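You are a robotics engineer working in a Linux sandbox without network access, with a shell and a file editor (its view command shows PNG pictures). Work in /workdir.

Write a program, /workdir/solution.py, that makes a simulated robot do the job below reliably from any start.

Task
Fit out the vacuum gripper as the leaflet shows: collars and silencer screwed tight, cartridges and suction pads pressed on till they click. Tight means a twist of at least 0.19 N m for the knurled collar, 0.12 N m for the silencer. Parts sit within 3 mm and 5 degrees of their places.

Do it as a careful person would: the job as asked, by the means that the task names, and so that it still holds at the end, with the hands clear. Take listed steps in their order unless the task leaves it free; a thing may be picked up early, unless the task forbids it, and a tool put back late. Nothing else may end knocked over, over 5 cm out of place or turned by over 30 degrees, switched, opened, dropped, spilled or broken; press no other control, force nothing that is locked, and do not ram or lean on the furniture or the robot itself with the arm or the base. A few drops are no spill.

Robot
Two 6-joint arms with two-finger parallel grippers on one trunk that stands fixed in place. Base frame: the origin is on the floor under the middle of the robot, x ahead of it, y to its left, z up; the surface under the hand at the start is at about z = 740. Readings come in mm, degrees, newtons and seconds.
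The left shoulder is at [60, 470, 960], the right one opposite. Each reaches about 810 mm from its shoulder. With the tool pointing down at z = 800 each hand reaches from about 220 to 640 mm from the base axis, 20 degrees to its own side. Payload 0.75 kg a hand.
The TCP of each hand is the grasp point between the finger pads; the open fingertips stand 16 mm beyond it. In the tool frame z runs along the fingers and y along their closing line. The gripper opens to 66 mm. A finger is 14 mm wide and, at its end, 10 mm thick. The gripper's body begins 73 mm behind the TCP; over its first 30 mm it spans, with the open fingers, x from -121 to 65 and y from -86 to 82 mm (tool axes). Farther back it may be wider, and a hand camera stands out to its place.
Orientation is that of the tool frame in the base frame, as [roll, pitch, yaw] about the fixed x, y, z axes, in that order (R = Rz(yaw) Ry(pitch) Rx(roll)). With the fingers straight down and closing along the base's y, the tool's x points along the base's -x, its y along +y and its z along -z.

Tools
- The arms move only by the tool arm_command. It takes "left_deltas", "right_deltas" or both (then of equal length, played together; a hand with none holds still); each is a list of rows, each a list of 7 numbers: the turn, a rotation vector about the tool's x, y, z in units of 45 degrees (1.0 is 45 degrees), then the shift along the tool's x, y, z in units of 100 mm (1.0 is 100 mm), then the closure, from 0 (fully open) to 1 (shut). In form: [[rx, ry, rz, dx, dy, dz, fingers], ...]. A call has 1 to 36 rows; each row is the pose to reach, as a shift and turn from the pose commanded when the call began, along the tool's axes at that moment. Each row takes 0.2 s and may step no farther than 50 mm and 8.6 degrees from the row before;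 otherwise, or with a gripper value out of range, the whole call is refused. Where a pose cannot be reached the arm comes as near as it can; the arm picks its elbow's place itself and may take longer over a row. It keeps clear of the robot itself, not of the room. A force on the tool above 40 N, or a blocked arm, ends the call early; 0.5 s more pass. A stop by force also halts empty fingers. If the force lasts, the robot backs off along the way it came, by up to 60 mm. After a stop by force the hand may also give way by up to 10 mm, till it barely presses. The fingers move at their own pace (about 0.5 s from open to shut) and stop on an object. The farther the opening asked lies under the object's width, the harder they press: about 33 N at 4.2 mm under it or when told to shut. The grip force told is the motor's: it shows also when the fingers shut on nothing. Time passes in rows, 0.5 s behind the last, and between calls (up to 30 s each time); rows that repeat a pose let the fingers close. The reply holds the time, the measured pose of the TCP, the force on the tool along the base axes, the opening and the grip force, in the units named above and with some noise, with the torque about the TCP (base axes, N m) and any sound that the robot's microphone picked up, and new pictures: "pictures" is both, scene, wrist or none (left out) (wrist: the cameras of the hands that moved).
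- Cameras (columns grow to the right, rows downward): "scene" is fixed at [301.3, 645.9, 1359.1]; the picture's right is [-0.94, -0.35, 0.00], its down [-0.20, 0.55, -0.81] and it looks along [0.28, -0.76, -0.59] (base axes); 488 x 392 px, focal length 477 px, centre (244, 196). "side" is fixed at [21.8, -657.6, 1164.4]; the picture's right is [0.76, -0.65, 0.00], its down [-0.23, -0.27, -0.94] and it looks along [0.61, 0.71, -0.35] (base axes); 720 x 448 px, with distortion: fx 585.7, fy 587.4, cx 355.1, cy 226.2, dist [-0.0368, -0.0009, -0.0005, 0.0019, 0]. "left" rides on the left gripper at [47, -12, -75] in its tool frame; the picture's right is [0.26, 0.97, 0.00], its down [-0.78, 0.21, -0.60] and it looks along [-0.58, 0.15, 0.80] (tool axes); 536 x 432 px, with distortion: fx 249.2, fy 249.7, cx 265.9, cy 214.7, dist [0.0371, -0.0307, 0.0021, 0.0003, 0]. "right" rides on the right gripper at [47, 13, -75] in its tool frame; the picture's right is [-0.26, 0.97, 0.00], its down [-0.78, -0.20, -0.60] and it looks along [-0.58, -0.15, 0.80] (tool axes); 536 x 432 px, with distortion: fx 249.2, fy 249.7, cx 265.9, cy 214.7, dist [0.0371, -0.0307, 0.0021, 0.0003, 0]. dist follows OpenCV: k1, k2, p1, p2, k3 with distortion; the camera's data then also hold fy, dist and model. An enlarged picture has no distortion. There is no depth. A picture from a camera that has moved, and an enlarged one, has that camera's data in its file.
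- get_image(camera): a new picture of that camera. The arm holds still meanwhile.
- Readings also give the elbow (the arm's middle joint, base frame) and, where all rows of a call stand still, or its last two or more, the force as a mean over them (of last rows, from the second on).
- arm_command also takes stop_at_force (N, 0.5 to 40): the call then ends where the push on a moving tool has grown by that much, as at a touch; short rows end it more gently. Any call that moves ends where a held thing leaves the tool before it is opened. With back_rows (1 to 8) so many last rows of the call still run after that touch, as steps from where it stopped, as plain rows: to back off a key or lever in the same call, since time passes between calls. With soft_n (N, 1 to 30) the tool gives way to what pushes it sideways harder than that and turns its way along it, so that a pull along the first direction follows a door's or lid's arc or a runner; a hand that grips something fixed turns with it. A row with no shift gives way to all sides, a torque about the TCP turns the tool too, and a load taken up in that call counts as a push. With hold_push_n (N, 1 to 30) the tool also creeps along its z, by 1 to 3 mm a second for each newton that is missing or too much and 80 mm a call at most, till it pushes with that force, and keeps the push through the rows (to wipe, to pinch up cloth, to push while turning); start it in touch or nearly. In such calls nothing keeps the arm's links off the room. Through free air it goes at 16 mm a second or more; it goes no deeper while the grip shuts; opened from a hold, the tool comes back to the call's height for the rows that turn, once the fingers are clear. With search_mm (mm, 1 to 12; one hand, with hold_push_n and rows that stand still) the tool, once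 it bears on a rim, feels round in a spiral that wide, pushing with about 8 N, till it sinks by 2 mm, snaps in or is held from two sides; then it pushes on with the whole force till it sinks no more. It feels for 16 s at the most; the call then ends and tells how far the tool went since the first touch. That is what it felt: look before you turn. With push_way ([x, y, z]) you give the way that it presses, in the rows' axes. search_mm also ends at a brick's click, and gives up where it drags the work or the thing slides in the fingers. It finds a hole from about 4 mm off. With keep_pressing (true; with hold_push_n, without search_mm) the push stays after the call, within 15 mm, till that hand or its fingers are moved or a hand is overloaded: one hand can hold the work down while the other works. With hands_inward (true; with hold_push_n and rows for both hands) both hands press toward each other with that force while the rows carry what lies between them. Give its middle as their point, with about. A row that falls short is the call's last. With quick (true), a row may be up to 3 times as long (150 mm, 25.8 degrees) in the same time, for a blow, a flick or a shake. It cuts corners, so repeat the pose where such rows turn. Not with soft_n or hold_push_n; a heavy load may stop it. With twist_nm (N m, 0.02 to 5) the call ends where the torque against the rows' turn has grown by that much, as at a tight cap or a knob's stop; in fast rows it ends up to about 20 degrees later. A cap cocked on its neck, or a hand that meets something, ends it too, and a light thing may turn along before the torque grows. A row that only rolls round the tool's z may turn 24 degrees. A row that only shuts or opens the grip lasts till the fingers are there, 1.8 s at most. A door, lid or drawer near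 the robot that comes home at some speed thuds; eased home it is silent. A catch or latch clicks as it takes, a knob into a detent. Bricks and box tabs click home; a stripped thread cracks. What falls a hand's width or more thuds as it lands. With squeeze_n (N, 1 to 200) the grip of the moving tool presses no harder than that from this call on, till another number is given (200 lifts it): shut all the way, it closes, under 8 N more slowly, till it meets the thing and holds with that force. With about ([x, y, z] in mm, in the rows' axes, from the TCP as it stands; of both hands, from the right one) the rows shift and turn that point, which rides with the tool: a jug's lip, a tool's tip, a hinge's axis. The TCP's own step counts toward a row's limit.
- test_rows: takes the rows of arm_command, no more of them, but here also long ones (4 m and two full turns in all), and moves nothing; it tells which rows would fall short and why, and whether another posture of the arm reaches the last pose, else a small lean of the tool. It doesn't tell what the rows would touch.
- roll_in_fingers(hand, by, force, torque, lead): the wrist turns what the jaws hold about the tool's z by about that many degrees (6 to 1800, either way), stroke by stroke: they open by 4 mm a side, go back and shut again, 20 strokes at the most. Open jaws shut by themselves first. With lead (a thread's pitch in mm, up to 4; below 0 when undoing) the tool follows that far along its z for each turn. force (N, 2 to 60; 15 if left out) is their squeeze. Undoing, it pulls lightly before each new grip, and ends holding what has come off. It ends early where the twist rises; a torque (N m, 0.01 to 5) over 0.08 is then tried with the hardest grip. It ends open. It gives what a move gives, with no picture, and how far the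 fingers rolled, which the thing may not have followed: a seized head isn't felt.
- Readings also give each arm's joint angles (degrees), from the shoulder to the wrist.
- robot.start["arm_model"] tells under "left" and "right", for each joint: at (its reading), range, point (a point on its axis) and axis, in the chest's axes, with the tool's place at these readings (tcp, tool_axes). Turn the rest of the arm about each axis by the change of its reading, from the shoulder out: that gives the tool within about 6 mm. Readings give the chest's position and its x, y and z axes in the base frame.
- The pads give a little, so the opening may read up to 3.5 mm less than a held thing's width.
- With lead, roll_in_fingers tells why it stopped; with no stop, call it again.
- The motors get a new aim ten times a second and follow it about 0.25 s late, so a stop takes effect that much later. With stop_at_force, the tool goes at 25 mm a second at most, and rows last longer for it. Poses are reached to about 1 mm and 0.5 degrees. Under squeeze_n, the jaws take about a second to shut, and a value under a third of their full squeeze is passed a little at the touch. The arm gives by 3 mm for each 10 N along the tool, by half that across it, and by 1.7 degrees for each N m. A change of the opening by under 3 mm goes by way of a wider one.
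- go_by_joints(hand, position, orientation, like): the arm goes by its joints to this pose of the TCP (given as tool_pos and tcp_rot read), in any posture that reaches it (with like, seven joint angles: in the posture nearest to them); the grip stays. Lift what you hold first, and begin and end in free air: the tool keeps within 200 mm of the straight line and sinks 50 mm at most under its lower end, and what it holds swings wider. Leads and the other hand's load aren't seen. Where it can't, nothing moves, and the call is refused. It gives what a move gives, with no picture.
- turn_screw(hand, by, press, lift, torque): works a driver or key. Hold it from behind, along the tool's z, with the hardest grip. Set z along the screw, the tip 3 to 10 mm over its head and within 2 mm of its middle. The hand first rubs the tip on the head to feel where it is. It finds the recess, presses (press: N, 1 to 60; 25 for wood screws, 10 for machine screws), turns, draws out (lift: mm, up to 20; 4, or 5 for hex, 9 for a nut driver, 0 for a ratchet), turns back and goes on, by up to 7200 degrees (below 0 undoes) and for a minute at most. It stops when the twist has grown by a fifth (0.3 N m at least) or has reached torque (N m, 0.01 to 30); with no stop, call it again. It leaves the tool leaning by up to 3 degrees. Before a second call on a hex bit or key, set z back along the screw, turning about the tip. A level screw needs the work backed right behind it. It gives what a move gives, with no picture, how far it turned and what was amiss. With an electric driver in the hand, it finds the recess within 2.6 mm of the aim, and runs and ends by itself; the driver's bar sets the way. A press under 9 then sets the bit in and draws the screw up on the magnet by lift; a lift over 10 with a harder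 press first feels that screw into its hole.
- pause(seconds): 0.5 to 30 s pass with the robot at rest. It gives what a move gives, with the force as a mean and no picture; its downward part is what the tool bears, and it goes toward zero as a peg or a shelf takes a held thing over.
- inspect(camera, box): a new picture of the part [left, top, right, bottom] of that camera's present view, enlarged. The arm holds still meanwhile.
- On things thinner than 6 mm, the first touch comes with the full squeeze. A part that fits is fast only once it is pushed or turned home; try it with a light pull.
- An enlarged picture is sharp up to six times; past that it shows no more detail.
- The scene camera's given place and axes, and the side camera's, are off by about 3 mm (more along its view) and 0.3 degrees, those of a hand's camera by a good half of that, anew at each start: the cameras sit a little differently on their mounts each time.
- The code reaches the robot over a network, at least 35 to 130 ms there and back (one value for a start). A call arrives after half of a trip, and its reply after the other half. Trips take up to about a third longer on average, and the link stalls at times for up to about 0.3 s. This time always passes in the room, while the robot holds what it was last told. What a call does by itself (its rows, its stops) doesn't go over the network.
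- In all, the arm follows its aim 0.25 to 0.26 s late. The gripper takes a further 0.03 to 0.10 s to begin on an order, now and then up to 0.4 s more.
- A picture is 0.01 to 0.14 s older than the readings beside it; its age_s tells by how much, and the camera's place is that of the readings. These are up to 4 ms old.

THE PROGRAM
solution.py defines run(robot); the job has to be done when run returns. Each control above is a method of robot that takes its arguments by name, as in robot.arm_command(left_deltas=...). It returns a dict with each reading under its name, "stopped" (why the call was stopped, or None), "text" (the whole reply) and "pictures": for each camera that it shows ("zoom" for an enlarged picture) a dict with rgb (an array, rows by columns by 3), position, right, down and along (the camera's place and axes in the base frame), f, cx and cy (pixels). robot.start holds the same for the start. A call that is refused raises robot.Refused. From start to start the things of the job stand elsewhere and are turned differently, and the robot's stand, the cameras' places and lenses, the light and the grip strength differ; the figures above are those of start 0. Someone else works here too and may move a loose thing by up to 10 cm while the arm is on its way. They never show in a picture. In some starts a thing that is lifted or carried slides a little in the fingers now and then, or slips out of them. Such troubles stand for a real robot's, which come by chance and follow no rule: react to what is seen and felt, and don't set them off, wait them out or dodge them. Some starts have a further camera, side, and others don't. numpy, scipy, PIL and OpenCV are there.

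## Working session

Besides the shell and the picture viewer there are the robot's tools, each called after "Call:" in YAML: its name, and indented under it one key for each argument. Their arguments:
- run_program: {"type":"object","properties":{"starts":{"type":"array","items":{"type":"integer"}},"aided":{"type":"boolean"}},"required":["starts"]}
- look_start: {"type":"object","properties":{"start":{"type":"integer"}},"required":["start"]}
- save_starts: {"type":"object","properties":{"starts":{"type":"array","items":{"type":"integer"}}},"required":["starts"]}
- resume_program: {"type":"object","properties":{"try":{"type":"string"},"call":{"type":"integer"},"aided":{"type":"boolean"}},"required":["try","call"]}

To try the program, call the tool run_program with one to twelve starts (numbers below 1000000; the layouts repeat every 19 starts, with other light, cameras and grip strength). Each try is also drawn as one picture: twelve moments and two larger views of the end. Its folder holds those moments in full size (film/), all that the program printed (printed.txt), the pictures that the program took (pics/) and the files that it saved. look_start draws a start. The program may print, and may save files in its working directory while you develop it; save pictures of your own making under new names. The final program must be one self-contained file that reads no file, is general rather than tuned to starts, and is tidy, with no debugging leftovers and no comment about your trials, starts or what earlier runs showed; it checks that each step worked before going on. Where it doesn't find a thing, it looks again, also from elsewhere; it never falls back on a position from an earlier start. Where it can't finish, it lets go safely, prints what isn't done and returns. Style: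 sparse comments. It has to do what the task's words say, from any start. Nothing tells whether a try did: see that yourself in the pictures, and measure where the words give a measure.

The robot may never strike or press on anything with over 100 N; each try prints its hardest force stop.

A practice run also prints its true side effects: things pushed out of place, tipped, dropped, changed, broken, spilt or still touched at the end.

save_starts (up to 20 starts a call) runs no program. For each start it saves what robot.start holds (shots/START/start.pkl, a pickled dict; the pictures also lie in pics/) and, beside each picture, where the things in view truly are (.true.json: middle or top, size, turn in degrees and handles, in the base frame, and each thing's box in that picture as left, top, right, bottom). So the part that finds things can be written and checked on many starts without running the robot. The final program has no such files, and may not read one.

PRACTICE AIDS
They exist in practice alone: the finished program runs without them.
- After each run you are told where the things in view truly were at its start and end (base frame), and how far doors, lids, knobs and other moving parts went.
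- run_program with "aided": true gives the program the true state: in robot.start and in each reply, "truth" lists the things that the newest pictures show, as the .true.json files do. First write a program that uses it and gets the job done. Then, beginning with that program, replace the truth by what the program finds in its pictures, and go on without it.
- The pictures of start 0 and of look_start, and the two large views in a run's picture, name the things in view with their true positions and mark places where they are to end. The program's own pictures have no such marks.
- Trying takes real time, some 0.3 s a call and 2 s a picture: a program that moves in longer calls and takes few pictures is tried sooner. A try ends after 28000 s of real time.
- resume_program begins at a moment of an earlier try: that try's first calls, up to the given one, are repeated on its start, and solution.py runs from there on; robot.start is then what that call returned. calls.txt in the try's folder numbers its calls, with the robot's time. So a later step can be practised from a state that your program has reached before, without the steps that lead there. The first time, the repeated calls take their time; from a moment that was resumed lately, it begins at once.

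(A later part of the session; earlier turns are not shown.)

```bash
cd /workdir && cat src/a_head.py src/c_model.py; for s in 1 8; do echo "--- $s"; sed -n '/===== silencer/,/===== ejector/p' runs/019_start$s/out.txt | cut -c1-200; done
```

```text
"""Fits out the vacuum gripper: silencer, cartridges, sleeves, collars, suction pads."""
from dataclasses import dataclass
from functools import lru_cache

import cv2
import numpy as np
from scipy.spatial.transform import Rotation

cv2.setNumThreads(1)
UP = np.array([0.0, 0.0, 1.0])
DEG = np.pi / 180


def rot(v):
    return cv2.Rodrigues(np.asarray(v, float))[0]


def rotvec(R):
    return Rotation.from_matrix(R).as_rotvec()


def frame(R=None, p=(0, 0, 0)):
    T = np.eye(4)
    if R is not None:
        T[:3, :3] = R
    T[:3, 3] = p
    return T


def inv(T):
    return frame(T[:3, :3].T, -T[:3, :3].T @ T[:3, 3])


def apply(T, P):
    return np.asarray(P, float) @ T[:3, :3].T + T[:3, 3]


def nudge(T, d):
    """Shift by d[:3] and turn by d[3:] about the frame's own origin, in outer axes."""
    return frame(rot(d[3:]) @ T[:3, :3], T[:3, 3] + d[:3])


def gap(A, B):
    """The nudge that takes B to A."""
    return np.r_[A[:3, 3] - B[:3, 3], rotvec(A[:3, :3] @ B[:3, :3].T)]


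def flat(x, y, yaw=0.0, z=0.0):
    return frame(rot(UP * yaw), (x, y, z))


def slant(T):
    return np.arccos(min(abs(T[2, 2]), 1)) / DEG


def unit(v):
    return v / np.maximum(np.linalg.norm(v, axis=-1, keepdims=True), 1e-9)


def first(row):
    return row[0]


# ---------------------------------------------------------------- the things of the job (mm)

TABLE = 740.0
TOP = 64.0
POSTS = [(x, y) for y in (88, -88) for x in (50, -50)]
RED, ORANGE, BRASS, YELLOW, BLUE = 1, 19, 43, 52, 219
HERE = np.eye(4)


def frame_shape():
    s = Shape().box((-22, -74, TOP - 22), (22, 74, TOP - 0.5), (0, 30, 0), 0.7)
    s.box((-49.3, -59.6, 0), (49.3, 59.6, 8), (18, 20, 0), 0.5).cone(24, 8, 24, 42, 0)
    s.box((-67.8, 73.5, TOP - 18), (67.8, 102.8, TOP), (26, 6, 4), 0.7)
    s.box((-67.8, -102.8, TOP - 18), (67.8, -73.5, TOP), (26, 6, 4), 0.7)
    for at in POSTS:
        s.cone(4.9, TOP, 4.9, TOP + 35.5, 12, at).circle(4.9, TOP, 14, 0.7, at)
        s.cone(4.0, TOP + 41, 1.9, TOP + 48.2, 4, at).circle(1.9, TOP + 48.2, 10, 0.7, at)
    for hue, y, bore in ((RED, 44, 9.1), (YELLOW, -44, 6.5)):
        s.circle(13.3, TOP + 0.2, 36, 1.5, (0, y)).circle(bore, TOP + 0.2, 24, 1.0, (0, y))
        for x in (-11, 11):
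            s.tint(hue, (x, y, TOP)).tint(hue, (0, y + x, TOP))
    return s.circle(5.1, TOP - 0.7, 16)


def ring_shape(r, h, hue):
    s = Shape().cone(r, 0, r, h, int(h / 3)).tint(hue, (0, 0, h / 2))
    return s.circle(r - 0.4, 0, 26).circle(r - 0.4, h, 26).circle(5, h, 16, 0.6)


def pad_shape(lip, ridge):
    s = Shape().cone(8, 0, 8, 11, 4).circle(8, 0, 20).cone(ridge - 5, 11, ridge - 5, 35, 0)
    for z in (16.4, 24.8):
        s.cone(ridge, z - 1, ridge, z + 1, 0).circle(ridge, z, 36)
    return s.cone(lip, 35, lip, 36, 0).circle(lip, 36, 44).circle(2.7, 30, 14)


def cartridge_shape(h, stub, hue):
    s = Shape().cone(stub, 0, stub, 16, 4).cone(10.3, 16, 10.3, h - 1.5, 8).tint(hue, (0, 0, h - 8))
    return s.circle(10.3, 16, 26).circle(8.6, h, 26, 0.6).circle(3.8, h, 14)


def silencer_shape():
    s = Shape().cone(4.9, 0, 4.9, 8, 3).cone(9, 8, 9, 14, 0).cone(10, 14, 10, 50.5, 12)
    return s.circle(7.6, 52, 26, 0.6).circle(10, 14, 26, 0.5)


def leaflet_shape():
    s = Shape()
    s.line((0, -210, 2), (0, 210, 2), 50, 1.0)
    for y in (-210, 210):
        s.line((0, y, 2), (150, y, 262), 25, 1.0)
    s.blocks = np.array([(0.577 * z - 5, -215, z, 260, 215, z + 22) for z in range(0, 264, 22)], float)
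    return s


SHAPES = {
    "frame": frame_shape(),
    "leaflet": leaflet_shape(),
    "sleeve board": Shape().box((-114.5, -64.5, 0), (114.5, 64.5, 14.2), (40, 24, 3), 0.6),
    "pad board": Shape().box((-114.4, -74.5, 0), (51, 74.5, 14), (30, 26, 3), 0.6)
    .box((51, -74.5, 0), (114.4, 74.5, 26), (12, 26, 4), 0.6),
    "sleeve": ring_shape(9.5, 22, BLUE),
    "collar": ring_shape(12.5, 12, BRASS),
    "large pad": pad_shape(21, 19.2),
    "small pad": pad_shape(15, 13.7).tint(ORANGE, (0, 0, 30)),
    "ejector": cartridge_shape(42, 7.5, RED),
    "filter": cartridge_shape(36, 6, YELLOW),
    "silencer": silencer_shape(),
}
STOCK = {
    "sleeve board": [("collar" if x < 0 else "sleeve", x, y, 14) for x in (-84, -28, 28, 84) for y in (-30, 30)],
    "pad board": [("large pad", -78, -36, 14), ("large pad", -4, 36, 14), ("small pad", -78, 36, 14),
                  ("small pad", -4, -36, 14), ("ejector", 80, 48, 10), ("silencer", 80, 0, 18),
                  ("filter", 80, -48, 10)],
}

LEAFLET = [("silencer", (0, 0)), ("ejector", (0, 44)), ("filter", (0, -44))] + [
    (kind, at) for kind, posts in (("sleeve", POSTS), ("collar", POSTS), ("large pad", POSTS[:2]),
                                   ("small pad", POSTS[2:])) for at in posts]


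@dataclass
class Part:
    """Sizes of a part, and the heights of its foot over the fixture as it goes on."""
    width: float
    height: float
    pinch: float
    mouth: float
    rest: float
    home: float
    clicks: bool = False
    pitch: float = 0.0
    turn_at: float = 0.0
    light: float = 0.0
    twist: float = 0.0

    @property
    def turns(self):
        return (self.rest - self.home) / self.pitch


PARTS = {
    "silencer": Part(20, 52, 24, 0, -3, -8, pitch=1.6, turn_at=40, light=18, twist=0.17),
    "ejector": Part(20.6, 42, 24, 0, -16, -16, clicks=True),
    "filter": Part(20.6, 36, 22, 0, -16, -16, clicks=True),
    "sleeve": Part(19, 22, 6, 48, 0, 0),
    "collar": Part(25, 12, 2, 48, 31, 22, pitch=1.5, turn_at=3, light=9, twist=0.28),
    "large pad": Part(42, 36, 15, 48, 36, 36, clicks=True),
    "small pad": Part(30, 36, 15, 48, 36, 36, clicks=True),
}


def resting_ways(kind):
    """The poses in which a fallen part can lie on a level surface, each with the headings that differ."""
    spec = PARTS[kind]
    ways = [(HERE, [0.0])]
    if kind not in ("sleeve", "collar"):
        ways.append((frame(rot((np.pi, 0, 0)), UP * spec.height), [0.0]))
    lying = frame(rot((0, np.pi / 2, 0)), (-spec.height / 2, 0, spec.width / 2))
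    return ways + [(lying, np.arange(0, 180 * len(ways), 15) * DEG)]


# Edges of one finger, in tool axes from the middle of the opening; the tips pinch at PINCH.
TIP_NEAR, TIP_FAR, TIP_SLOT = (8.28, 0.28, 17.72), (-1.51, -0.12, 16.32), (1.87, 1.97, -0.94)
FINGER_EDGES = [(TIP_FAR, TIP_NEAR, 6), (TIP_FAR, (-17.98, 4.44, -30), 22), (TIP_NEAR, (17.04, 5.49, -30), 14),
                (TIP_NEAR, (17.7, 22.37, -30), 20), (TIP_SLOT, (7.86, 4.69, -30), 12),
                (TIP_SLOT, (-8.04, 4.64, -30), 12)]
FINGER_SECTIONS = [(17.7, -1.8, 8.5, 0, 2), (-36, -20.5, 19.5, 4.5, 25), (-46, -30, 28, 5, 26), (-70, -30, 28, 6, 26)]
PINCH = np.array([3.0, 0.0, 16.5])


def finger_shape(opening):
    s = Shape()
    for side in (-1, 1):
        for a, b, n in FINGER_EDGES:
            s.line(*((np.array([a, b]) + [0, opening / 2, 0]) * [1, side, 1]), n, 1.0)
    return s


def finger_pieces(opening):
    """The corners of the convex pieces of both fingers."""
    return [np.array([(x, side * (opening / 2 + y), z) for z, *xy in piece for x in xy[:2] for y in xy[2:]])
            for side in (-1, 1) for piece in (FINGER_SECTIONS[:2], FINGER_SECTIONS[1:])]


@lru_cache(maxsize=None)
def hand_points(hand, opening):
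    """Points all over the gripper, each with the room that it is to keep."""
    side = 1 if hand == "right" else -1
    boxes = [(-25, -86, -103, 25, 86, -72), (-38, -50, -103, 38, 50, -96), (42, 0, -95, 66, 28 * side, -70),
             (-125, -23, -145, -65, 23, -95), (-65, -23, -145, 35, 23, -110)]
    slices = []
    for x0, y0, z0, x1, y1, z1 in boxes:
        slices += [(z, x0, x1, y0, y1, 9) for z in np.linspace(z0, z1, 4)]
    sections = np.array(FINGER_SECTIONS[::-1])
    for z in np.r_[17.7:-73:-6]:
        x0, x1, y0, y1 = (np.interp(z, sections[:, 0], sections[:, k]) for k in range(1, 5))
        slices += [(z, x0, x1, way * (opening / 2 + y0), way * (opening / 2 + y1), 8) for way in (-1, 1)]
    P = np.array([(x, y, z) for z, x0, x1, y0, y1, step in slices
                  for x in np.linspace(x0, x1, int(abs(x1 - x0) / step) + 2)
                  for y in np.linspace(y0, y1, int(abs(y1 - y0) / step) + 2)])
    return P, np.interp(P[:, 2], (-70, 0, 12), (10, 3, 0))


--- 1
#14 t44 ===== silencer (0, 0)
#14 t44 route 0.4s right None
#17 t58  look 0.58 n357 [-2.5 -2.5 -0.9] [ 0.3 -0.4 -0.1] silencer 0.57 sleeve board 0.55 pad board 0.56
#17 t58 PICK right silencer [ 586.9 -127.5  758. ] tilt 21
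#19 t60  look 0.60 n304 [ 0.2 -0.   0.4] [ 0.1  0.2 -0. ] silencer 0.58 sleeve board 0.56 pad board 0.58
#20 t61   lower 1 calls [-0.5  1.4 -1. ] F 1.0
#24 t65   lower 4 calls [0.5 0.1 2.3] F 1.2
#25 t66   held o 18.4 [-0.9  0.  -2.1]
#29 t70   lift 4 calls [ 0.4  0.  25.1] o 18.5
#29 t70 INSERT silencer (0, 0) tilt 21
#31 t75  look 0.66 n470 [0.3 1.  1.1] [-0.3 -0.   0.1] frame 0.68 sleeve board 0.73 pad board 0.51
#31 t75   grip 0.55 n40 [-3.5 -0.2  1.6] [-0.1  0.1] o 18.4 true silencer [411.0, 24.0, 870.0] d[-5.1  4.2 -0.6] yaw 123.0 tilt 1
#33 t77  look 0.63 n475 [-0.  -0.4  0.3] [ 0.2 -0.2  0.1] frame 0.62 pad board 0.57
#33 t77   grip 0.66 n40 [-0.3 -0.1  0. ] [ 0.1 -0.2] o 18.4 true silencer [410.0, 18.0, 843.0] d[-5.   4.9 -0.7] yaw 123.0 tilt 2
#36 t80   lower 3 calls [-0.  -0.2 -0.1] F 2.0
#39 t83   sink 3 calls [ 0.7  0.5 -2.6] F 10.2
#41 t85  look 0.61 n430 [ 0.3 -0.3 -0.5] [-0.   0.  -0.2] frame 0.57 pad board 0.58
#41 t85   grip 0.63 n40 [-0.7 -0.1  0.2] [ 0.3 -1.7] o 18.4 true silencer [410.0, 20.0, 827.0] d[-4.9  4.8 -0.4] yaw 123.0 tilt 0
#41 t85   entered False [ 1.6  1.3 -2.6]
#42 t103 SEEK ol's z of: [170.0, -170.0] | the right tool went since the first touch: [-0.5, -0.9, -2.1] | chest position: [0.0, 1.2, 960.6] | chest axes: [[1.0, 0.0, 0.0001], [0.0, 1.0, -0.0001], [-0
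#45 t105  look 0.53 n373 [0.1 0.4 0.8] [-0.2  0.2 -0.1] frame 0.59 pad board 0.62
#45 t105   grip 0.73 n42 [-1.4 -0.  -0.9] [-0.1  4.3] o 18.5 true silencer [410.0, 20.0, 827.0] d[-5.5  4.   0.1] yaw 122.0 tilt 0
#45 t105   entered False [ 2.4  2.4 -3. ]
#49 t110   lift 4 calls [ 0.7 -1.3 15.5] o 18.4
#50 t110  look 0.62 n359 [-0.2  0.3  1. ] [-0.  -0.   0.1] frame 0.61 pad board 0.56
#50 t110   grip 0.58 n40 [-0.1 -0.  -0.8] [ 0.3 -6.7] o 18.4 true silencer [412.0, 20.0, 842.0] d[-3.3  5.9 -1.6] yaw 125.0 tilt 12
#52 t112  look 0.62 n470 [-0.1 -0.4 -1.8] [ 0.  -0.1 -0.1] frame 0.57 pad board 0.63
#52 t112   grip 0.69 n40 [-0.4  0.   0.1] [ 0.  -1.1] o 18.4 true silencer [409.0, 18.0, 836.0] d[-3.9  5.3 -0.7] yaw 125.0 tilt 0
#53 t113   lower 1 calls [-0.2  0.2  0.6] F -0.3
#56 t116   sink 3 calls [ 0.3 -0.1 -2.5] F 6.8
#58 t118  look 0.62 n468 [0.2 0.1 0.6] [ 0.1 -0.1  0. ] frame 0.57 pad board 0.60
#58 t118   grip 0.73 n41 [-0.6  0.   0.3] [ 0.1 -0.9] o 18.6 true silencer [410.0, 20.0, 827.0] d[-4.6  5.3 -0.5] yaw 124.0 tilt 0
#58 t118   entered True [ 1.   0.7 -2.5]
#60 t120   sink 2 calls [0.8 0.4 0.4] F 10.7
#64 t125  look 0.65 n897 [-0.   0.2 -0.8] [-0.1 -0.2  0. ] silencer 0.68 frame 0.64 sleeve board 0.67 pad board 0.56
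#64 t125   gauge 0.74 n64 z-1.8 lean [-0.2 -0.1] home -8 true silencer [410.0, 20.0, 827.0] d[-4.   5.5 -1.2] yaw 124.0 tilt 0
#65 t132 SCREW left
#67 t140  look 0.67 n1200 [-0.3 -0.6  1.3] [0.1 0.1 0.2] silencer 0.67 frame 0.62 sleeve board 0.69 pad board 0.54
#69 t142  look 0.65 n1074 [0.7 0.2 0.6] [-0.  -0.1  0.2] silencer 0.66 frame 0.60 sleeve board 0.61 pad board 0.50
#69 t142   gauge 0.72 n63 z-5.1 lean [-0.  0.] home -8 true silencer [410.0, 20.0, 827.0] d[-4.1  5.4  2.1] yaw 124.0 tilt 0
#72 t145   lower 3 calls [-0.6 -0.  -1.1] F 1.9
#74 t151   roll -2..139 (0.068,)  tw 0.02 o 18.9 18.9 F 3.5
#78 t164   roll -140..139 (0.068,)  tw 0.03 o 19.0 19.0 F 0.6
#81 t170   lower 1 calls [-0.1  0.5  2.2] F -2.4
#83 t177   roll -140..140 (0.068,)  tw 0.09 o 18.9 18.9 F -1.9
#87 t188   roll -140..140 (0.068,)  tw 0.01 o 18.4 18.4 F 0.9
#92 t196   lower 3 calls [-0.  -1.1  1.7] F -0.4
#94 t200   roll -140..-49 (0.068,) STOP tw -0.12 o 18.9 18.9 F -0.4
#98 t205   roll -45..-37 (0.17,) STOP tw -0.17 o 18.7 18.7 F 0.9
#102 t209   roll -45..-41 (0.17,) STOP tw -0.19 o 18.3 18.3 F 0.7
#104 t211 screwed True tilt 0
#106 t213  look 0.67 n1084 [ 0.2 -0.3  0.5] [0.1 0.2 0.1] silencer 0.71 frame 0.60 sleeve board 0.65 pad board 0.52
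#106 t213   gauge 0.76 n63 z-2.8 lean [-0.1 -0. ] home -8 true silencer [410.0, 20.0, 822.0] d[-4.1  5.4 -5.2] yaw 130.0 tilt 0
#106 t213 SCREW left
#110 t217  look 0.66 n1101 [-0.  -0.2  0. ] [ 0.1 -0.1  0. ] silencer 0.72 frame 0.59 sleeve board 0.66 pad board 0.51
#110 t217   gauge 0.74 n63 z-3.1 lean [-0.1  0.1] home -8 true silencer [410.0, 20.0, 822.0] d[-4.1  5.4 -4.9] yaw 130.0 tilt 0
#115 t222   lower 5 calls [ 0.4 -0.1  0.7] F 0.4
#117 t225   roll -3..0 (0.068,) STOP tw -0.19 o 18.6 18.6 F 1.2
#121 t229   roll -45..-41 (0.17,) STOP tw -0.05 o 18.2 18.4 F 0.6
#124 t232   lower 1 calls [ 0.5  0.3 -0.9] F 0.6
#126 t234   roll -45..-40 (0.17,) STOP tw 0.01 o 18.3 18.3 F 0.2
#128 t237 screwed True tilt 1
#130 t239  look 0.67 n1107 [ 0.1  0.2 -0.6] [0.1 0.2 0. ] silencer 0.73 frame 0.60 sleeve board 0.64 pad board 0.51
#130 t239   gauge 0.73 n63 z-3.1 lean [-0.1  0. ] home -8 true silencer [410.0, 20.0, 822.0] d[-4.1  5.4 -4.9] yaw 130.0 tilt 0
#130 t239 SCREW left
#134 t243  look 0.67 n1118 [ 0.4 -0.1  0.6] [ 0.  -0.1 -0. ] silencer 0.76 frame 0.61 sleeve board 0.68 pad board 0.52
#134 t243   gauge 0.76 n63 z-3.2 lean [-0.1  0.1] home -8 true silencer [410.0, 20.0, 822.0] d[-4.1  5.4 -4.8] yaw 130.0 tilt 0
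#137 t246   lower 3 calls [-0.4  1.  -0.7] F 1.7
#139 t249   roll -2..2 (0.068,) STOP tw -0.15 o 18.9 19.0 F 1.7
#143 t253   roll -45..-37 (0.17,) STOP tw -0.16 o 18.5 18.5 F 0.6
#147 t258   roll -45..-38 (0.17,) STOP tw -0.15 o 18.7 18.5 F -0.5
#149 t260 screwed True tilt 1
#151 t262  look 0.68 n1111 [-0.5 -0.3 -0.1] [ 0.   0.1 -0.1] silencer 0.71 frame 0.60 sleeve board 0.68 pad board 0.54
#151 t262   gauge 0.74 n63 z-2.9 lean [-0.1  0. ] home -8 true silencer [410.0, 20.0, 822.0] d[-4.1  5.4 -5.1] yaw 129.0 tilt 0
#151 t262 SCREW left
#155 t267  look 0.67 n1115 [ 0.5  0.1 -0.2] [ 0.1 -0.1  0. ] silencer 0.76 frame 0.60 sleeve board 0.66 pad board 0.54
#155 t267   gauge 0.77 n63 z-3.2 lean [-0.1  0. ] home -8 true silencer [410.0, 20.0, 822.0] d[-4.1  5.4 -4.8] yaw 129.0 tilt 0
#160 t272   lower 5 calls [-0.7 -0.6  0.5] F 2.0
#162 t274   roll -2..1 (0.068,) STOP tw -0.20 o 18.6 18.6 F -0.5
#165 t277   lower 1 calls [ 0.5 -0.5  3. ] F 0.5
#167 t280   roll -45..-40 (0.17,) STOP tw -0.07 o 18.4 18.4 F 0.1
#175 t288   lower 6 calls [0.6 0.5 1.9] F -0.2
#177 t290   roll -45..-39 (0.17,) STOP tw -0.04 o 18.8 18.1 F 1.3
#179 t292 screwed True tilt 1
#181 t295  look 0.68 n1106 [-0.2 -0.  -0.4] [ 0.   0.1 -0.1] silencer 0.73 frame 0.61 sleeve board 0.67 pad board 0.54
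#181 t295   gauge 0.75 n63 z-3.0 lean [-0.  0.] home -8 true silencer [410.0, 20.0, 822.0] d[-4.1  5.4 -5. ] yaw 129.0 tilt 0
#181 t295 SCREW left
#185 t299  look 0.67 n1117 [-0.1 -0.1  0. ] [ 0.  -0.   0.1] silencer 0.75 frame 0.60 sleeve board 0.67 pad board 0.53
#185 t299   gauge 0.76 n63 z-2.9 lean [-0.1  0. ] home -8 true silencer [410.0, 20.0, 822.0] d[-4.1  5.4 -5.1] yaw 129.0 tilt 0
#191 t305   lower 6 calls [1.6 0.6 2. ] F 0.1
#193 t308   roll -3..0 (0.068,) STOP tw -0.17 o 18.8 19.2 F 1.4
#196 t311   lower 1 calls [0.2 0.2 2.4] F -0.4
#198 t313   roll -45..-40 (0.17,) STOP tw -0.07 o 18.4 18.4 F 1.0
#206 t321   lower 6 calls [ 1.  -1.9  2.9] F -0.6
#208 t324   roll -45..-39 (0.17,) STOP tw -0.08 o 18.5 18.5 F 0.9
#210 t326 screwed True tilt 2
#212 t328  look 0.66 n1122 [ 0.1 -0.2  0.4] [-0. -0.  0.] silencer 0.69 frame 0.59 sleeve board 0.66 pad board 0.52
#212 t328   gauge 0.71 n63 z-3.3 lean [-0.1 -0. ] home -8 true silencer [410.0, 20.0, 822.0] d[-4.1  5.4 -4.7] yaw 130.0 tilt 0
#212 t328 SCREW left
#216 t332  look 0.66 n1102 [ 0.2 -0.   0.4] [-0.  -0.1  0. ] silencer 0.71 frame 0.59 sleeve board 0.68 pad board 0.51
#216 t332   gauge 0.72 n63 z-8.9 lean [-0.1 -0. ] home -8 true silencer [410.0, 20.0, 822.0] d[-4.1  5.4  0.9] yaw 130.0 tilt 0
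#220 t337   lower 4 calls [ 0.3 -1.1  1.4] F -0.3
#222 t339   roll -3..0 (0.068,) STOP tw -0.22 o 18.7 18.8 F -0.9
#230 t347   lower 6 calls [-0.5 -0.1 -0.8] F 0.7
#232 t350   roll -45..-41 (0.17,) STOP tw -0.22 o 18.5 18.5 F -0.3
#236 t354   roll -45..-40 (0.17,) STOP tw -0.14 o 18.3 18.6 F -0.1
#238 t356 screwed True tilt 1
#240 t358  look 0.67 n1078 [-0.5  0.3 -0.7] [0.1 0.2 0. ] silencer 0.74 frame 0.60 sleeve board 0.66 pad board 0.51
#240 t358   gauge 0.76 n63 z-3.1 lean [-0.1 -0. ] home -8 true silencer [410.0, 20.0, 822.0] d[-4.1  5.4 -4.9] yaw 130.0 tilt 0
#240 t358 SCREW left
#244 t363  look 0.67 n1120 [ 0.  -0.5  0.2] [-0.  -0.1 -0. ] silencer 0.70 frame 0.59 sleeve board 0.69 pad board 0.53
#244 t363   gauge 0.73 n63 z-9.0 lean [ 0. -0.] home -8 true silencer [410.0, 20.0, 822.0] d[-4.1  5.4  1. ] yaw 130.0 tilt 0
#249 t368   lower 5 calls [-0.3 -0.6  0.7] F 0.4
#251 t370   roll -3..0 (0.068,) STOP tw -0.23 o 18.9 18.9 F -0.1
#255 t375   roll -45..-41 (0.17,) STOP tw -0.25 o 18.8 18.8 F -0.1
#259 t379   roll -45..-42 (0.17,) STOP tw -0.22 o 18.5 18.5 F 0.8
#261 t381 screwed True tilt 2
#263 t383  look 0.67 n1092 [0.3 0.1 0.8] [-0.   0.1  0. ] silencer 0.65 frame 0.60 sleeve board 0.67 pad board 0.52
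#263 t383   gauge 0.72 n63 z-3.1 lean [-0.1 -0. ] home -8 true silencer [410.0, 20.0, 822.0] d[-4.1  5.4 -4.9] yaw 130.0 tilt 0
#263 t383 SCREW left
#267 t387  look 0.67 n1097 [ 0.1  0.4 -1.1] [0.2 0.  0. ] silencer 0.71 frame 0.60 sleeve board 0.68 pad board 0.51
#267 t387   gauge 0.71 n63 z-3.7 lean [-0.1  0. ] home -8 true silencer [410.0, 20.0, 822.0] d[-4.1  5.4 -4.3] yaw 130.0 tilt 0
#270 t391   lower 3 calls [ 0.7 -1.  -0. ] F -0.2
#272 t393   roll -3..6 (0.068,) STOP tw -0.12 o 18.7 18.8 F -2.2
#276 t398   roll -44..-38 (0.17,) STOP tw -0.23 o 18.3 18.4 F -0.1
#280 t402   roll -45..-38 (0.17,) STOP tw -0.08 o 18.2 18.3 F 0.3
#282 t404 screwed True tilt 1
#284 t406  look 0.68 n1107 [ 0.4 -0.1  0.2] [-0. -0. -0.] silencer 0.73 frame 0.61 sleeve board 0.65 pad board 0.55
#284 t406   gauge 0.75 n63 z-2.5 lean [-0.1  0.1] home -8 true silencer [410.0, 20.0, 822.0] d[-4.1  5.4 -5.5] yaw 129.0 tilt 0
#284 t406 SCREW left
#288 t411  look 0.67 n1105 [-0.2  0.   0.4] [-0.  -0.  -0.1] silencer 0.74 frame 0.60 sleeve board 0.67 pad board 0.54
#288 t411   gauge 0.77 n63 z-2.9 lean [-0.1  0. ] home -8 true silencer [410.0, 20.0, 822.0] d[-4.1  5.4 -5.1] yaw 129.0 tilt 0
#292 t415   lower 4 calls [ 0.7 -0.6  1.2] F 1.5
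#294 t417   roll -3..1 (0.068,) STOP tw -0.21 o 18.7 18.5 F -0.1
#298 t422   roll -45..-39 (0.17,) STOP tw -0.04 o 18.6 18.4 F 1.4
#302 t426   roll -45..-38 (0.17,) STOP tw -0.15 o 18.3 18.5 F -0.2
#304 t428 screwed True tilt 2
#306 t430  look 0.68 n1112 [-0.1 -0.1 -0.4] [-0.1  0.  -0. ] silencer 0.69 frame 0.61 sleeve board 0.65 pad board 0.52
#306 t430   gauge 0.70 n63 z-8.9 lean [-0. -0.] home -8 true silencer [410.0, 20.0, 822.0] d[-4.1  5.4  0.9] yaw 129.0 tilt 0
#306 t430 done True
#306 t430 ===== ejector (0, 44)
--- 8
#14 t47 ===== silencer (0, 0)
#14 t47 route 0.4s right None
#17 t61  look 0.66 n324 [1.4 0.9 0.2] [-0.1  0.   0.1] silencer 0.54 frame 0.54 pad board 0.83
#17 t61 PICK right silencer [ 567.6 -197.3  758. ] tilt 27
#19 t63  look 0.68 n311 [-0.2 -0.3  0.5] [ 0.1 -0.2 -0. ] silencer 0.62 frame 0.68 pad board 0.74
#20 t64   lower 1 calls [ 0.3  1.3 -0.6] F 2.6
#28 t74   lower 8 calls [ 0.6  0.2 -0.3] F 0.7
#29 t75   held o 18.4 [-0.4 -0.   0.5]
#32 t78   lift 3 calls [-1.8 -1.3 20.7] o 18.3
#32 t78 INSERT silencer (0, 0) tilt 27
#34 t82  look 0.72 n475 [-1.3  0.3 -0.2] [-0.2  0.1  0.1] frame 0.71 sleeve board 0.68
#34 t82   grip 0.59 n41 [-0.3 -0.1 -0.4] [ 0.3 -1.4] o 18.3 true silencer [507.0, 22.0, 867.0] d[ 1.5  5.  -0.3] yaw 136.0 tilt 1
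#36 t84  look 0.70 n331 [-0.2 -0.1 -0.5] [-0. -0.  0.] frame 0.70 sleeve board 0.64
#36 t84   grip 0.66 n41 [-0.5 -0.1  0.2] [ 0.2 -1. ] o 18.3 true silencer [511.0, 20.0, 844.0] d[ 1.3  5.1 -0.3] yaw 136.0 tilt 1
#40 t88   lower 4 calls [ 0.5 -0.4 -0.7] F 1.2
#44 t92   sink 4 calls [ 0.6  0.3 -2.9] F 10.8
#46 t94  look 0.66 n246 [-0.6 -0.1 -0.2] [ 0.1 -0.1  0.1] frame 0.66
#46 t94   grip 0.60 n40 [-0.5 -0.  -0.2] [ 0.3 -1.3] o 18.3 true silencer [510.0, 20.0, 827.0] d[ 1.   5.1 -0.4] yaw 137.0 tilt 0
#46 t94   entered True [ 1.5  0.8 -2.5]
#52 t101   sink 6 calls [ 1.   1.  -1.5] F 8.6
#56 t106  look 0.66 n549 [ 0.1  0.2 -0. ] [-0.2 -0.2 -0.2] silencer 0.44 frame 0.68 sleeve board 0.65
#56 t106   gauge 0.62 n64 z-3.4 lean [0. 0.] home -8 true silencer [510.0, 20.0, 827.0] d[1.8 5.5 0.4] yaw 138.0 tilt 0
#57 t113 SCREW left
#59 t122  look 0.73 n700 [-0.3  0.2  0.3] [-0.2 -0.4 -0.1] silencer 0.62 frame 0.76 sleeve board 0.79 pad board 0.57
#61 t124  look 0.72 n544 [-0.5 -0.6  0.6] [-0.1 -0.1 -0.1] silencer 0.62 frame 0.74 sleeve board 0.83 pad board 0.53
#61 t124   gauge 0.65 n64 z-3.7 lean [0.  0.1] home -8 true silencer [510.0, 20.0, 827.0] d[1.8 5.4 0.7] yaw 138.0 tilt 0
#65 t128   lower 4 calls [1.2 0.3 1.3] F 0.5
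#67 t131   roll -1..27 (0.068,) STOP tw 0.03 o 18.9 20.0 F -0.6
#70 t135   lower 1 calls [ 0.  -0.4  2.7] F 0.1
#72 t142   roll -45..15 (0.17,) STOP tw -0.01 o 20.7 19.3 F 0.3
#76 t151   roll -45..11 (0.17,) STOP tw -0.02 o 20.6 18.8 F 0.2
#78 t153 screwed True tilt 16
#80 t155  look 0.74 n611 [0.3 0.3 0.4] [-0.2  0.  -0. ] silencer 0.66 frame 0.76 sleeve board 0.84 pad board 0.50
#80 t155   gauge 0.66 n64 z-2.8 lean [-0.2  0.3] home -8 true silencer [510.0, 20.0, 826.0] d[ 1.9  5.4 -1.2] yaw -4.0 tilt 0
#80 t155 SCREW left
#84 t159  look 0.72 n563 [0.4 0.2 0.1] [0.  0.1 0. ] silencer 0.62 frame 0.74 sleeve board 0.81 pad board 0.51
#84 t159   gauge 0.66 n63 z-3.8 lean [-0.1  0.2] home -8 true silencer [510.0, 20.0, 826.0] d[ 1.9  5.4 -0.2] yaw -4.0 tilt 0
#87 t163   lower 3 calls [0.4 0.3 0.4] F 1.1
#89 t166   roll -1..31 (0.068,) STOP tw -0.06 o 18.8 19.9 F 0.5
#94 t171   lower 3 calls [ 0.4 -0.3  2. ] F -1.2
#96 t179   roll -45..14 (0.17,) STOP tw -0.02 o 20.4 18.7 F 0.1
#100 t188   roll -45..12 (0.17,) STOP tw -0.00 o 19.8 18.5 F -0.2
#102 t189 screwed True tilt 16
#104 t192  look 0.72 n601 [-0.2  0.4 -1. ] [-0.  0. -0.] silencer 0.64 frame 0.75 sleeve board 0.83 pad board 0.51
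#104 t192   gauge 0.64 n64 z-3.6 lean [-0.1  0.3] home -8 true silencer [510.0, 20.0, 825.0] d[ 1.9  5.3 -1.4] yaw -156.0 tilt 0
#104 t192 SCREW left
#108 t196  look 0.73 n585 [-0.2 -0.   0.3] [ 0.   0.1 -0.1] silencer 0.64 frame 0.76 sleeve board 0.86 pad board 0.51
#108 t196   gauge 0.65 n63 z-3.5 lean [-0.1  0.3] home -8 true silencer [510.0, 20.0, 825.0] d[ 1.9  5.3 -1.5] yaw -156.0 tilt 0
#112 t201   lower 4 calls [ 0.7 -0.4  2. ] F 1.3
#114 t204   roll -1..18 (0.068,) STOP tw -0.03 o 18.6 19.6 F 4.3
#117 t207   lower 1 calls [-0.3 -0.6  2.4] F 0.7
#119 t215   roll -45..17 (0.17,) STOP tw 0.01 o 20.5 18.9 F -0.3
#123 t224   roll -45..10 (0.17,) STOP tw 0.00 o 20.1 19.0 F 0.5
#125 t226 screwed True tilt 16
#127 t228  look 0.73 n602 [ 0.4 -0.1 -0.2] [-0.1  0.1 -0. ] silencer 0.64 frame 0.76 sleeve board 0.84 pad board 0.52
#127 t228   gauge 0.64 n64 z-3.7 lean [-0.2  0.3] home -8 true silencer [510.0, 20.0, 825.0] d[ 1.9  5.3 -1.3] yaw 69.0 tilt 0
#127 t228 SCREW left
#131 t232  look 0.73 n582 [-0.1 -0.2  0.7] [ 0.  -0.  -0.1] silencer 0.62 frame 0.76 sleeve board 0.85 pad board 0.53
#131 t232   gauge 0.65 n63 z-4.8 lean [-0.   0.3] home -8 true silencer [510.0, 20.0, 825.0] d[ 1.9  5.3 -0.2] yaw 69.0 tilt 0
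#135 t237   lower 4 calls [ 0.1  0.4 -0.5] F 0.0
#137 t239   roll -1..18 (0.068,) STOP tw -0.03 o 18.7 19.1 F 1.3
#141 t249   roll -45..13 (0.17,) STOP tw 0.01 o 19.8 19.0 F 0.0
#145 t259   roll -45..25 (0.17,) STOP tw 0.02 o 20.0 19.1 F 0.7
#147 t261 screwed True tilt 16
#149 t263  look 0.72 n599 [-0.3  0.2 -1. ] [ 0.   0.1 -0. ] silencer 0.62 frame 0.75 sleeve board 0.83 pad board 0.51
#149 t263   gauge 0.65 n64 z-5.2 lean [-0.1  0.3] home -8 true silencer [510.0, 20.0, 824.0] d[ 1.9  5.3 -0.8] yaw -77.0 tilt 0
#149 t263 done True
#149 t263 ===== ejector (0, 44)
```

```bash
cd /workdir && cat src/g_bench.py src/h_plan.py; cat sl.py
```

```text
# ---------------------------------------------------------------- the bench

class Thing:
    """Something on the bench. Its place is given on its base, or in the room if it has none."""

    def __init__(self, kind, place, base=None, free=None):
        self.kind, self.place, self.base, self.free = kind, place, base, free

    @property
    def pose(self):
        return self.base.pose @ self.place if self.base else self.place

    @property
    def shape(self):
        return SHAPES[self.kind]


def finger_screens(arm):
    return [apply(inv(arm.mount), V) for V in finger_pieces(arm.opening)]


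class Bench:
    """What stands where, kept up to date from the pictures."""

    def __init__(self, robot):
        self.robot = robot
        self.frame, self.leaflet = Thing("frame", None), Thing("leaflet", None)
        self.boards = [Thing(kind, None) for kind in STOCK]
        self.things = [self.frame, self.leaflet] + self.boards
        for board in self.boards:
            self.things += [Thing(kind, flat(x, y, 0, z), board) for kind, x, y, z in STOCK[board.kind]]
        self.lost = []

    def put(self, part, place, base=None):
        part.place, part.base, part.free = place, base, None if base else on_table(2.5)[:, :2]
        self.things.append(part)

    def lose(self, part):
        if part in self.things:
            self.things.remove(part)
        self.lost.append(part)

    def group(self, root):
        return [root] + [t for t in self.things if t.base is root]

    def items(self, root):
        return [(t.shape, HERE if t is root else t.place) for t in self.group(root)]

    def survey(self):
        view = self.scene = self.first_scene = View(self.robot.get_image(camera="scene")["pictures"]["scene"])
        for root in [self.frame] + self.boards:
            score, root.place = find(view, self.items(root), (480, 0), (240, 480), np.arange(0, 360, 6) * DEG)
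            root.free = None if root is self.frame else on_table(4, 1.5)
        score, self.leaflet.place = find(view, self.items(self.leaflet), (700, 0), (150, 300), np.arange(-40, 41, 2) * DEG)

    def follow_boards(self):
        """Looks whether a board has been moved."""
        view = self.scene = View(self.robot.get_image(camera="scene")["pictures"]["scene"])
        for board in self.boards:
            yaws = rotvec(board.place[:3, :3])[2] + np.arange(-48, 49, 4) * DEG
            score, place = find(view, self.items(board), board.place[:2, 3], (130, 130), yaws)
            if score > 0.3:
                board.place, board.free = place, on_table(4, 1.5)

    def calibrate(self, arm):
        """Finds how the camera sits on the hand, from the fingers in its picture."""
        view = arm.picture()
        free = np.diag([2.2] * 3 + [0.2 * DEG] * 3)
        fit = Fit(view, arm.mount, free, [Body(HERE, [(finger_shape(arm.opening), HERE)])]).run(4)
        if fit.score > 0.55:
            arm.mount = fit.eye
        return fit

    def look(self, arm, view=None):
        """Corrects the hand's pose, and those of the loose things. Tells how well each thing shows."""
        view = view or arm.picture()
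        eye, _, S = arm.eye_doubt()
        roots = [t for t in self.things if t.base is None and t is not self.leaflet]
        free = np.linalg.cholesky(S)
        fingers = finger_screens(arm)
        screens = [(self.leaflet.shape, self.leaflet.pose)] + ([(arm.held.shape, arm.pose @ arm.hold)] if arm.held else [])
        fit = Fit(view, eye, free, [Body(t.place, self.items(t), t.free) for t in roots], screens, fingers).run()
        self.fit = fit
        if fit.score < 0.42:
            return {}
        arm.learn(fit.eye, 4 * free @ fit.spread[:6, :6] @ free.T)
        shown = {}
        for k, root in enumerate(roots):
            share, count = fit.support(k)
            if root.free is not None and share > 0.4 and count > 20:
                root.place = fit.poses[k]
                if root in self.boards:
                    root.free = on_table(1.0, 0.4)
            for j, thing in enumerate(self.group(root)):
                share, count = fit.support(k, j)
                if count > 15:
                    shown[thing] = share
        return shown

    def look_at_grip(self, arm, view):
        """Corrects how the held part sits between the fingers. True if it is seen there."""
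        pivot = frame(None, PINCH)
        fingers = finger_screens(arm)
        fits = []
        for loose in (1, 3):
            free = np.diag([1.2 * loose, 0.3, 1.2 * loose, 1.0 * DEG, 3 * loose * DEG])
            body = Body(pivot, [(arm.held.shape, inv(pivot) @ arm.hold)], np.vstack([free, np.zeros(5)]))
            fits.append(Fit(view, arm.mount, np.zeros((6, 0)), [body], fingers=fingers, margin=0.008).run())
        fit = self.fit.also = fits[fits[1].score > fits[0].score + 0.1]
        if fit.score > 0.35:
            arm.hold = fit.poses[0] @ inv(pivot) @ arm.hold
        return fit.score > 0.35

    def gauge(self, arm, part):
        """Corrects how high a fitted part sits and how it leans. True if it is seen there."""
        spec, view = PARTS[part.kind], arm.picture()
        self.look(arm, view)
        screens = [(t.shape, t.pose) for t in self.group(self.frame) if t is not part]
        pivot, loose, fits = frame(None, UP * 6), (4 if spec.clicks else 0.5) * DEG, []
        for height in {part.place[2, 3], TOP + spec.rest, TOP + spec.home}:
            body = Body(self.frame.pose @ flat(*part.place[:2, 3], 0, height) @ pivot, [(part.shape, inv(pivot))],
                        np.diag([0.8, 0.8, 3, loose, loose, 0])[:, :5])
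            fits.append(Fit(view, arm.pose @ arm.mount, np.zeros((6, 0)), [body], screens, finger_screens(arm)).run())
        fit = self.fit.also = max(fits, key=lambda fit: fit.score)
        if fit.score > 0.4:
            seen = inv(self.frame.pose) @ fit.poses[0] @ inv(pivot)
            part.place = frame(seen[:3, :3], (*part.place[:2, 3], seen[2, 3]))
        return fit.score > 0.4

    def close_up(self, point):
        """An enlarged scene picture round a point."""
        view = self.scene
        middle = np.clip(view.pixels(apply(inv(view.pose), [point]))[0], (100, 75), view.size - (100, 75))
        box = np.r_[middle - (100, 75), middle + (100, 75)].astype(int).tolist()
        return View(self.robot.inspect(camera="scene", box=box)["pictures"]["zoom"])

    def level(self, point):
        """The height of the surface under a point."""
        tops = [TABLE]
        for thing in [self.frame] + self.boards:
            p = apply(inv(thing.pose), point)[:2]
            tops += [TABLE + b[5] for b in thing.shape.boxes if (b[:2] < p).all() and (p < b[3:5]).all()]
        return max(tops)

    def sightings(self, view, part, centre, span, fingers=()):
        """The poses in which the picture may show a stray part, each with its score."""
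        eye, middle, found = view.pose[:3, 3], UP * PARTS[part.kind].height / 2, []
        for rest, yaws in resting_ways(part.kind):
            for pose in hunt(view, [(part.shape, rest)], centre, (span, span), yaws, 8, 2.5):
                for height in (0, 8, 14, 26, TOP):
                    foot = pose[:3, 3] + (eye - pose[:3, 3]) * height / (eye[2] - TABLE)
                    if abs(self.level(foot) - foot[2]) < 2:
                        T = frame(pose[:3, :3], foot) @ rest
                        if not self.taken(view, apply(T, middle)):
                            score, T = self.match(view, part, T, on_table(3, 8 * (len(yaws) > 1)), fingers)
                            found.append((score - 0.4 * self.unchanged(part, T), T))
        return found

    def unchanged(self, part, pose):
        """The share of a part in that pose where the scene picture is still as it was at first."""
        view, spec = self.scene, PARTS[part.kind]
        P = apply(pose, [(x, y, u * spec.height) for x in (-4, 4) for y in (-4, 4) for u in (0.25, 0.45, 0.65, 0.85)])
        hidden = np.any([t.shape.hides(apply(inv(t.pose), P), apply(inv(t.pose), view.pose[:3, 3])) for t in self.things], 0)
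        at = view.pixels(apply(inv(view.pose), P)).astype(np.float32)[None]
        change = view.tone - self.first_scene.tone
        change = np.linalg.norm(change - np.median(change, (0, 1)), axis=2)
        return np.mean((cv2.remap(change, at, None, cv2.INTER_LINEAR, borderValue=9)[0] < 1.2) & ~hidden)

    def taken(self, view, point):
        """Whether a known part shows at that point of the picture."""
        eye = view.pose[:3, 3]
        rays = [apply(t.pose, UP * PARTS[t.kind].height / 2) - eye for t in self.things if t.kind in PARTS]
        return any(np.linalg.norm(np.cross(ray, unit(point - eye))) < 12 for ray in rays)

    def match(self, view, part, pose, free, fingers=()):
        """How well the picture shows the part near that pose, and the pose that it shows."""
        screens = [(t.shape, t.pose) for t in self.things]
        body = Body(pose, [(part.shape, HERE)], free)
        fit = Fit(view, view.pose, np.zeros((6, 0)), [body], screens, fingers).run(0)
        tints = [view.tinted(hue, apply(inv(view.pose) @ fit.poses[0], [p]))[0] for hue, p in part.shape.tints]
        return fit.score * min(len(fit.hits) / 40, 1) + 0.4 * (np.mean(tints) - 0.8 if tints else 0), fit.poses[0]

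    def bare_table(self, points, margin):
        """Which of the points had only the table's own colour round them in the scene picture."""
        view = self.scene
        hue, depth, _ = cv2.split(cv2.cvtColor(cv2.blur(view.rgb, (3, 3)).astype(np.float32) / 255, cv2.COLOR_RGB2HSV))
        a = np.arange(16) * np.pi / 8
        ring = np.vstack([np.c_[np.cos(a), np.sin(a), 0 * a] * margin * u for u in (0.3, 0.65, 1)])
        at = view.pixels(apply(inv(view.pose), (np.array(points)[:, None] + ring).reshape(-1, 3))).astype(np.float32)
        hue, depth = (cv2.remap(m, at.reshape(len(points), -1, 2), None, cv2.INTER_NEAREST) for m in (hue, depth))
        return ((abs(hue - np.median(hue)) < 30) & (depth > 0.4 * np.median(depth))).mean(1)


# ---------------------------------------------------------------- planning

TRAVEL = TABLE + 195
GAPE = 14.0
ROLL_POINT = PINCH * [0, 0, 1]


def pinch_pose(point, R, pinch=PINCH):
    return frame(R, point - R @ pinch)


def tip_depth(T):
    """How far the fingertips' lowest corner lies under the point where they pinch."""
    return max(-T[2, :3] @ (np.multiply(tip, (1, 0, 1)) - PINCH) for tip in (TIP_NEAR, TIP_FAR))


def bearing(arm, point):
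    return np.arctan2(*(point - arm.shoulder)[1::-1])


def shaft(arm, T):
    """The way from T up to the height of travel."""
    rise = max(TRAVEL - apply(T, PINCH)[2], 0.0)
    return [arm.drawn_in(raised(T, h)) for h in np.linspace(0, rise, int(np.ceil(rise / 24)) + 1)]


def room(bench, arm, poses, opening, without=()):
    """The least room that the hand has to spare in these poses."""
    P, keep = hand_points(arm.side, opening)
    least = 30.0
    for T in poses:
        W = apply(T, P)
        least = min(least, (W[:, 2] - TABLE - keep).min())
        for thing in bench.things:
            near = np.linalg.norm(W - thing.pose[:3, 3], axis=1) < (80 if thing.kind in PARTS else 400)
            if thing not in without and near.any():
                least = min(least, (thing.shape.distance(apply(inv(thing.pose), W[near])) - keep[near]).min())
        if least < 0:
            break
    return least


def stance(bench, arm, part, foot, tilt, rise):
    """The best pose, and its cost, in which the hand can pinch the part at foot and lift it straight by rise."""
    spec = PARTS[part.kind]
    point, best = foot + UP * spec.pinch, (np.inf, None)
    for turn in (0, 12, -12, 25, -25, 40, -40, 60, -60, 85, -85):
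        T = pinch_pose(point, lean(bearing(arm, point) + turn * DEG, tilt * DEG))
        T = raised(T, max(tip_depth(T) + 1.0 - spec.pinch, 0))
        stretch = max(arm.stretch(T), arm.stretch(raised(T, rise)))
        cost = 0.05 * abs(turn) + 0.4 * max(stretch - 572, 0)
        if stretch < REACH - 8 and cost < best[0]:
            spare = room(bench, arm, shaft(arm, T)[:3], spec.width + GAPE, [part])
            if spare > 0:
                best = min(best, (cost + 2 * max(3 - spare, 0), T), key=first)
    return best


def carry_plan(bench, arm, part, start, end, rise, bound=np.inf):
    """The cheapest way for one hand to take the part from start to end: cost, and the two poses."""
    best = (bound, None, None)
    for tilt in range(0, 41, 3):
        if tilt < best[0]:
            cost, B = stance(bench, arm, part, end, tilt, rise)
            if tilt + cost < best[0]:
                more, A = stance(bench, arm, part, start, tilt, 25)
                best = min(best, (tilt + cost + more, A, B), key=first)
    return best


def screw_plan(bench, arm, part, point):
    """The pose in which the hand is to turn the part, its cost, and how far it may roll each way."""
    for tilt in range(0, 33):
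        T = pinch_pose(point, lean(bearing(arm, point), tilt * DEG), ROLL_POINT)
        if arm.stretch(T) < STEADY_REACH:
            for half in (140, 90, 50):
                poses = [T @ flat(0, 0, a * DEG) for a in np.linspace(-half, half, 11)]
                if room(bench, arm, poses, PARTS[part.kind].width + GAPE, [part]) > -1:
                    return tilt + 500 / half, T, half
    return np.inf, None, 0


def clear_spots(bench, part, margin):
    """Places on the bare table, round the fixture, with that much room."""
    grid = np.array([(x, y, 0) for x in range(-110, 160, 15) for y in range(-150, 151, 15)], float)
    P = apply(bench.frame.pose, grid)
    clear = bench.bare_table(P, margin) > 0.9
    for thing in bench.things:
        if thing is not part:
            for h in (5, 45):
                clear &= thing.shape.distance(apply(inv(thing.pose), P + UP * h)) > margin
    return P[clear]


import pickle,sys,numpy as np
np.set_printoptions(precision=1,suppress=True,linewidth=220)
run,a,b,kind=sys.argv[1],int(sys.argv[2]),int(sys.argv[3]),sys.argv[4]
m,L,_,_=pickle.load(open(f'runs/{run}/log.pkl','rb'))
for n,name,k,r in L:
    if a<=n<=b and name=='arm_command':
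        h='left' if 'left_deltas' in k else 'right'; rows=np.array(k[h+'_deltas']); p=np.array(r[h+'_tool_pos'])
        T=[t for t in r.get('truth') or [] if 'centre' in t and kind in t['name']]
        t=min(T,key=lambda t:np.linalg.norm(t['centre']-p)) if T else None
        print(n,h[0],len(rows),(rows[-1,:6]*[45,45,45,100,100,100]).round(),'c%.2f'%rows[-1,6],*['%s=%s'%(a[:5],b) for a,b in k.items() if 'deltas' not in a and a!='push_way'],p.round(),'F',np.array(r[h+'_wrist_force']).round(),'o',r[h+'_opening'],'g%.0f'%r[h+'_finger_force'],t and (np.array(t['centre']).astype(int).tolist(),int(t['yaw']),t['tilt']),r.get('heard') or '',(r.get('stopped') or '')[-25:])
```

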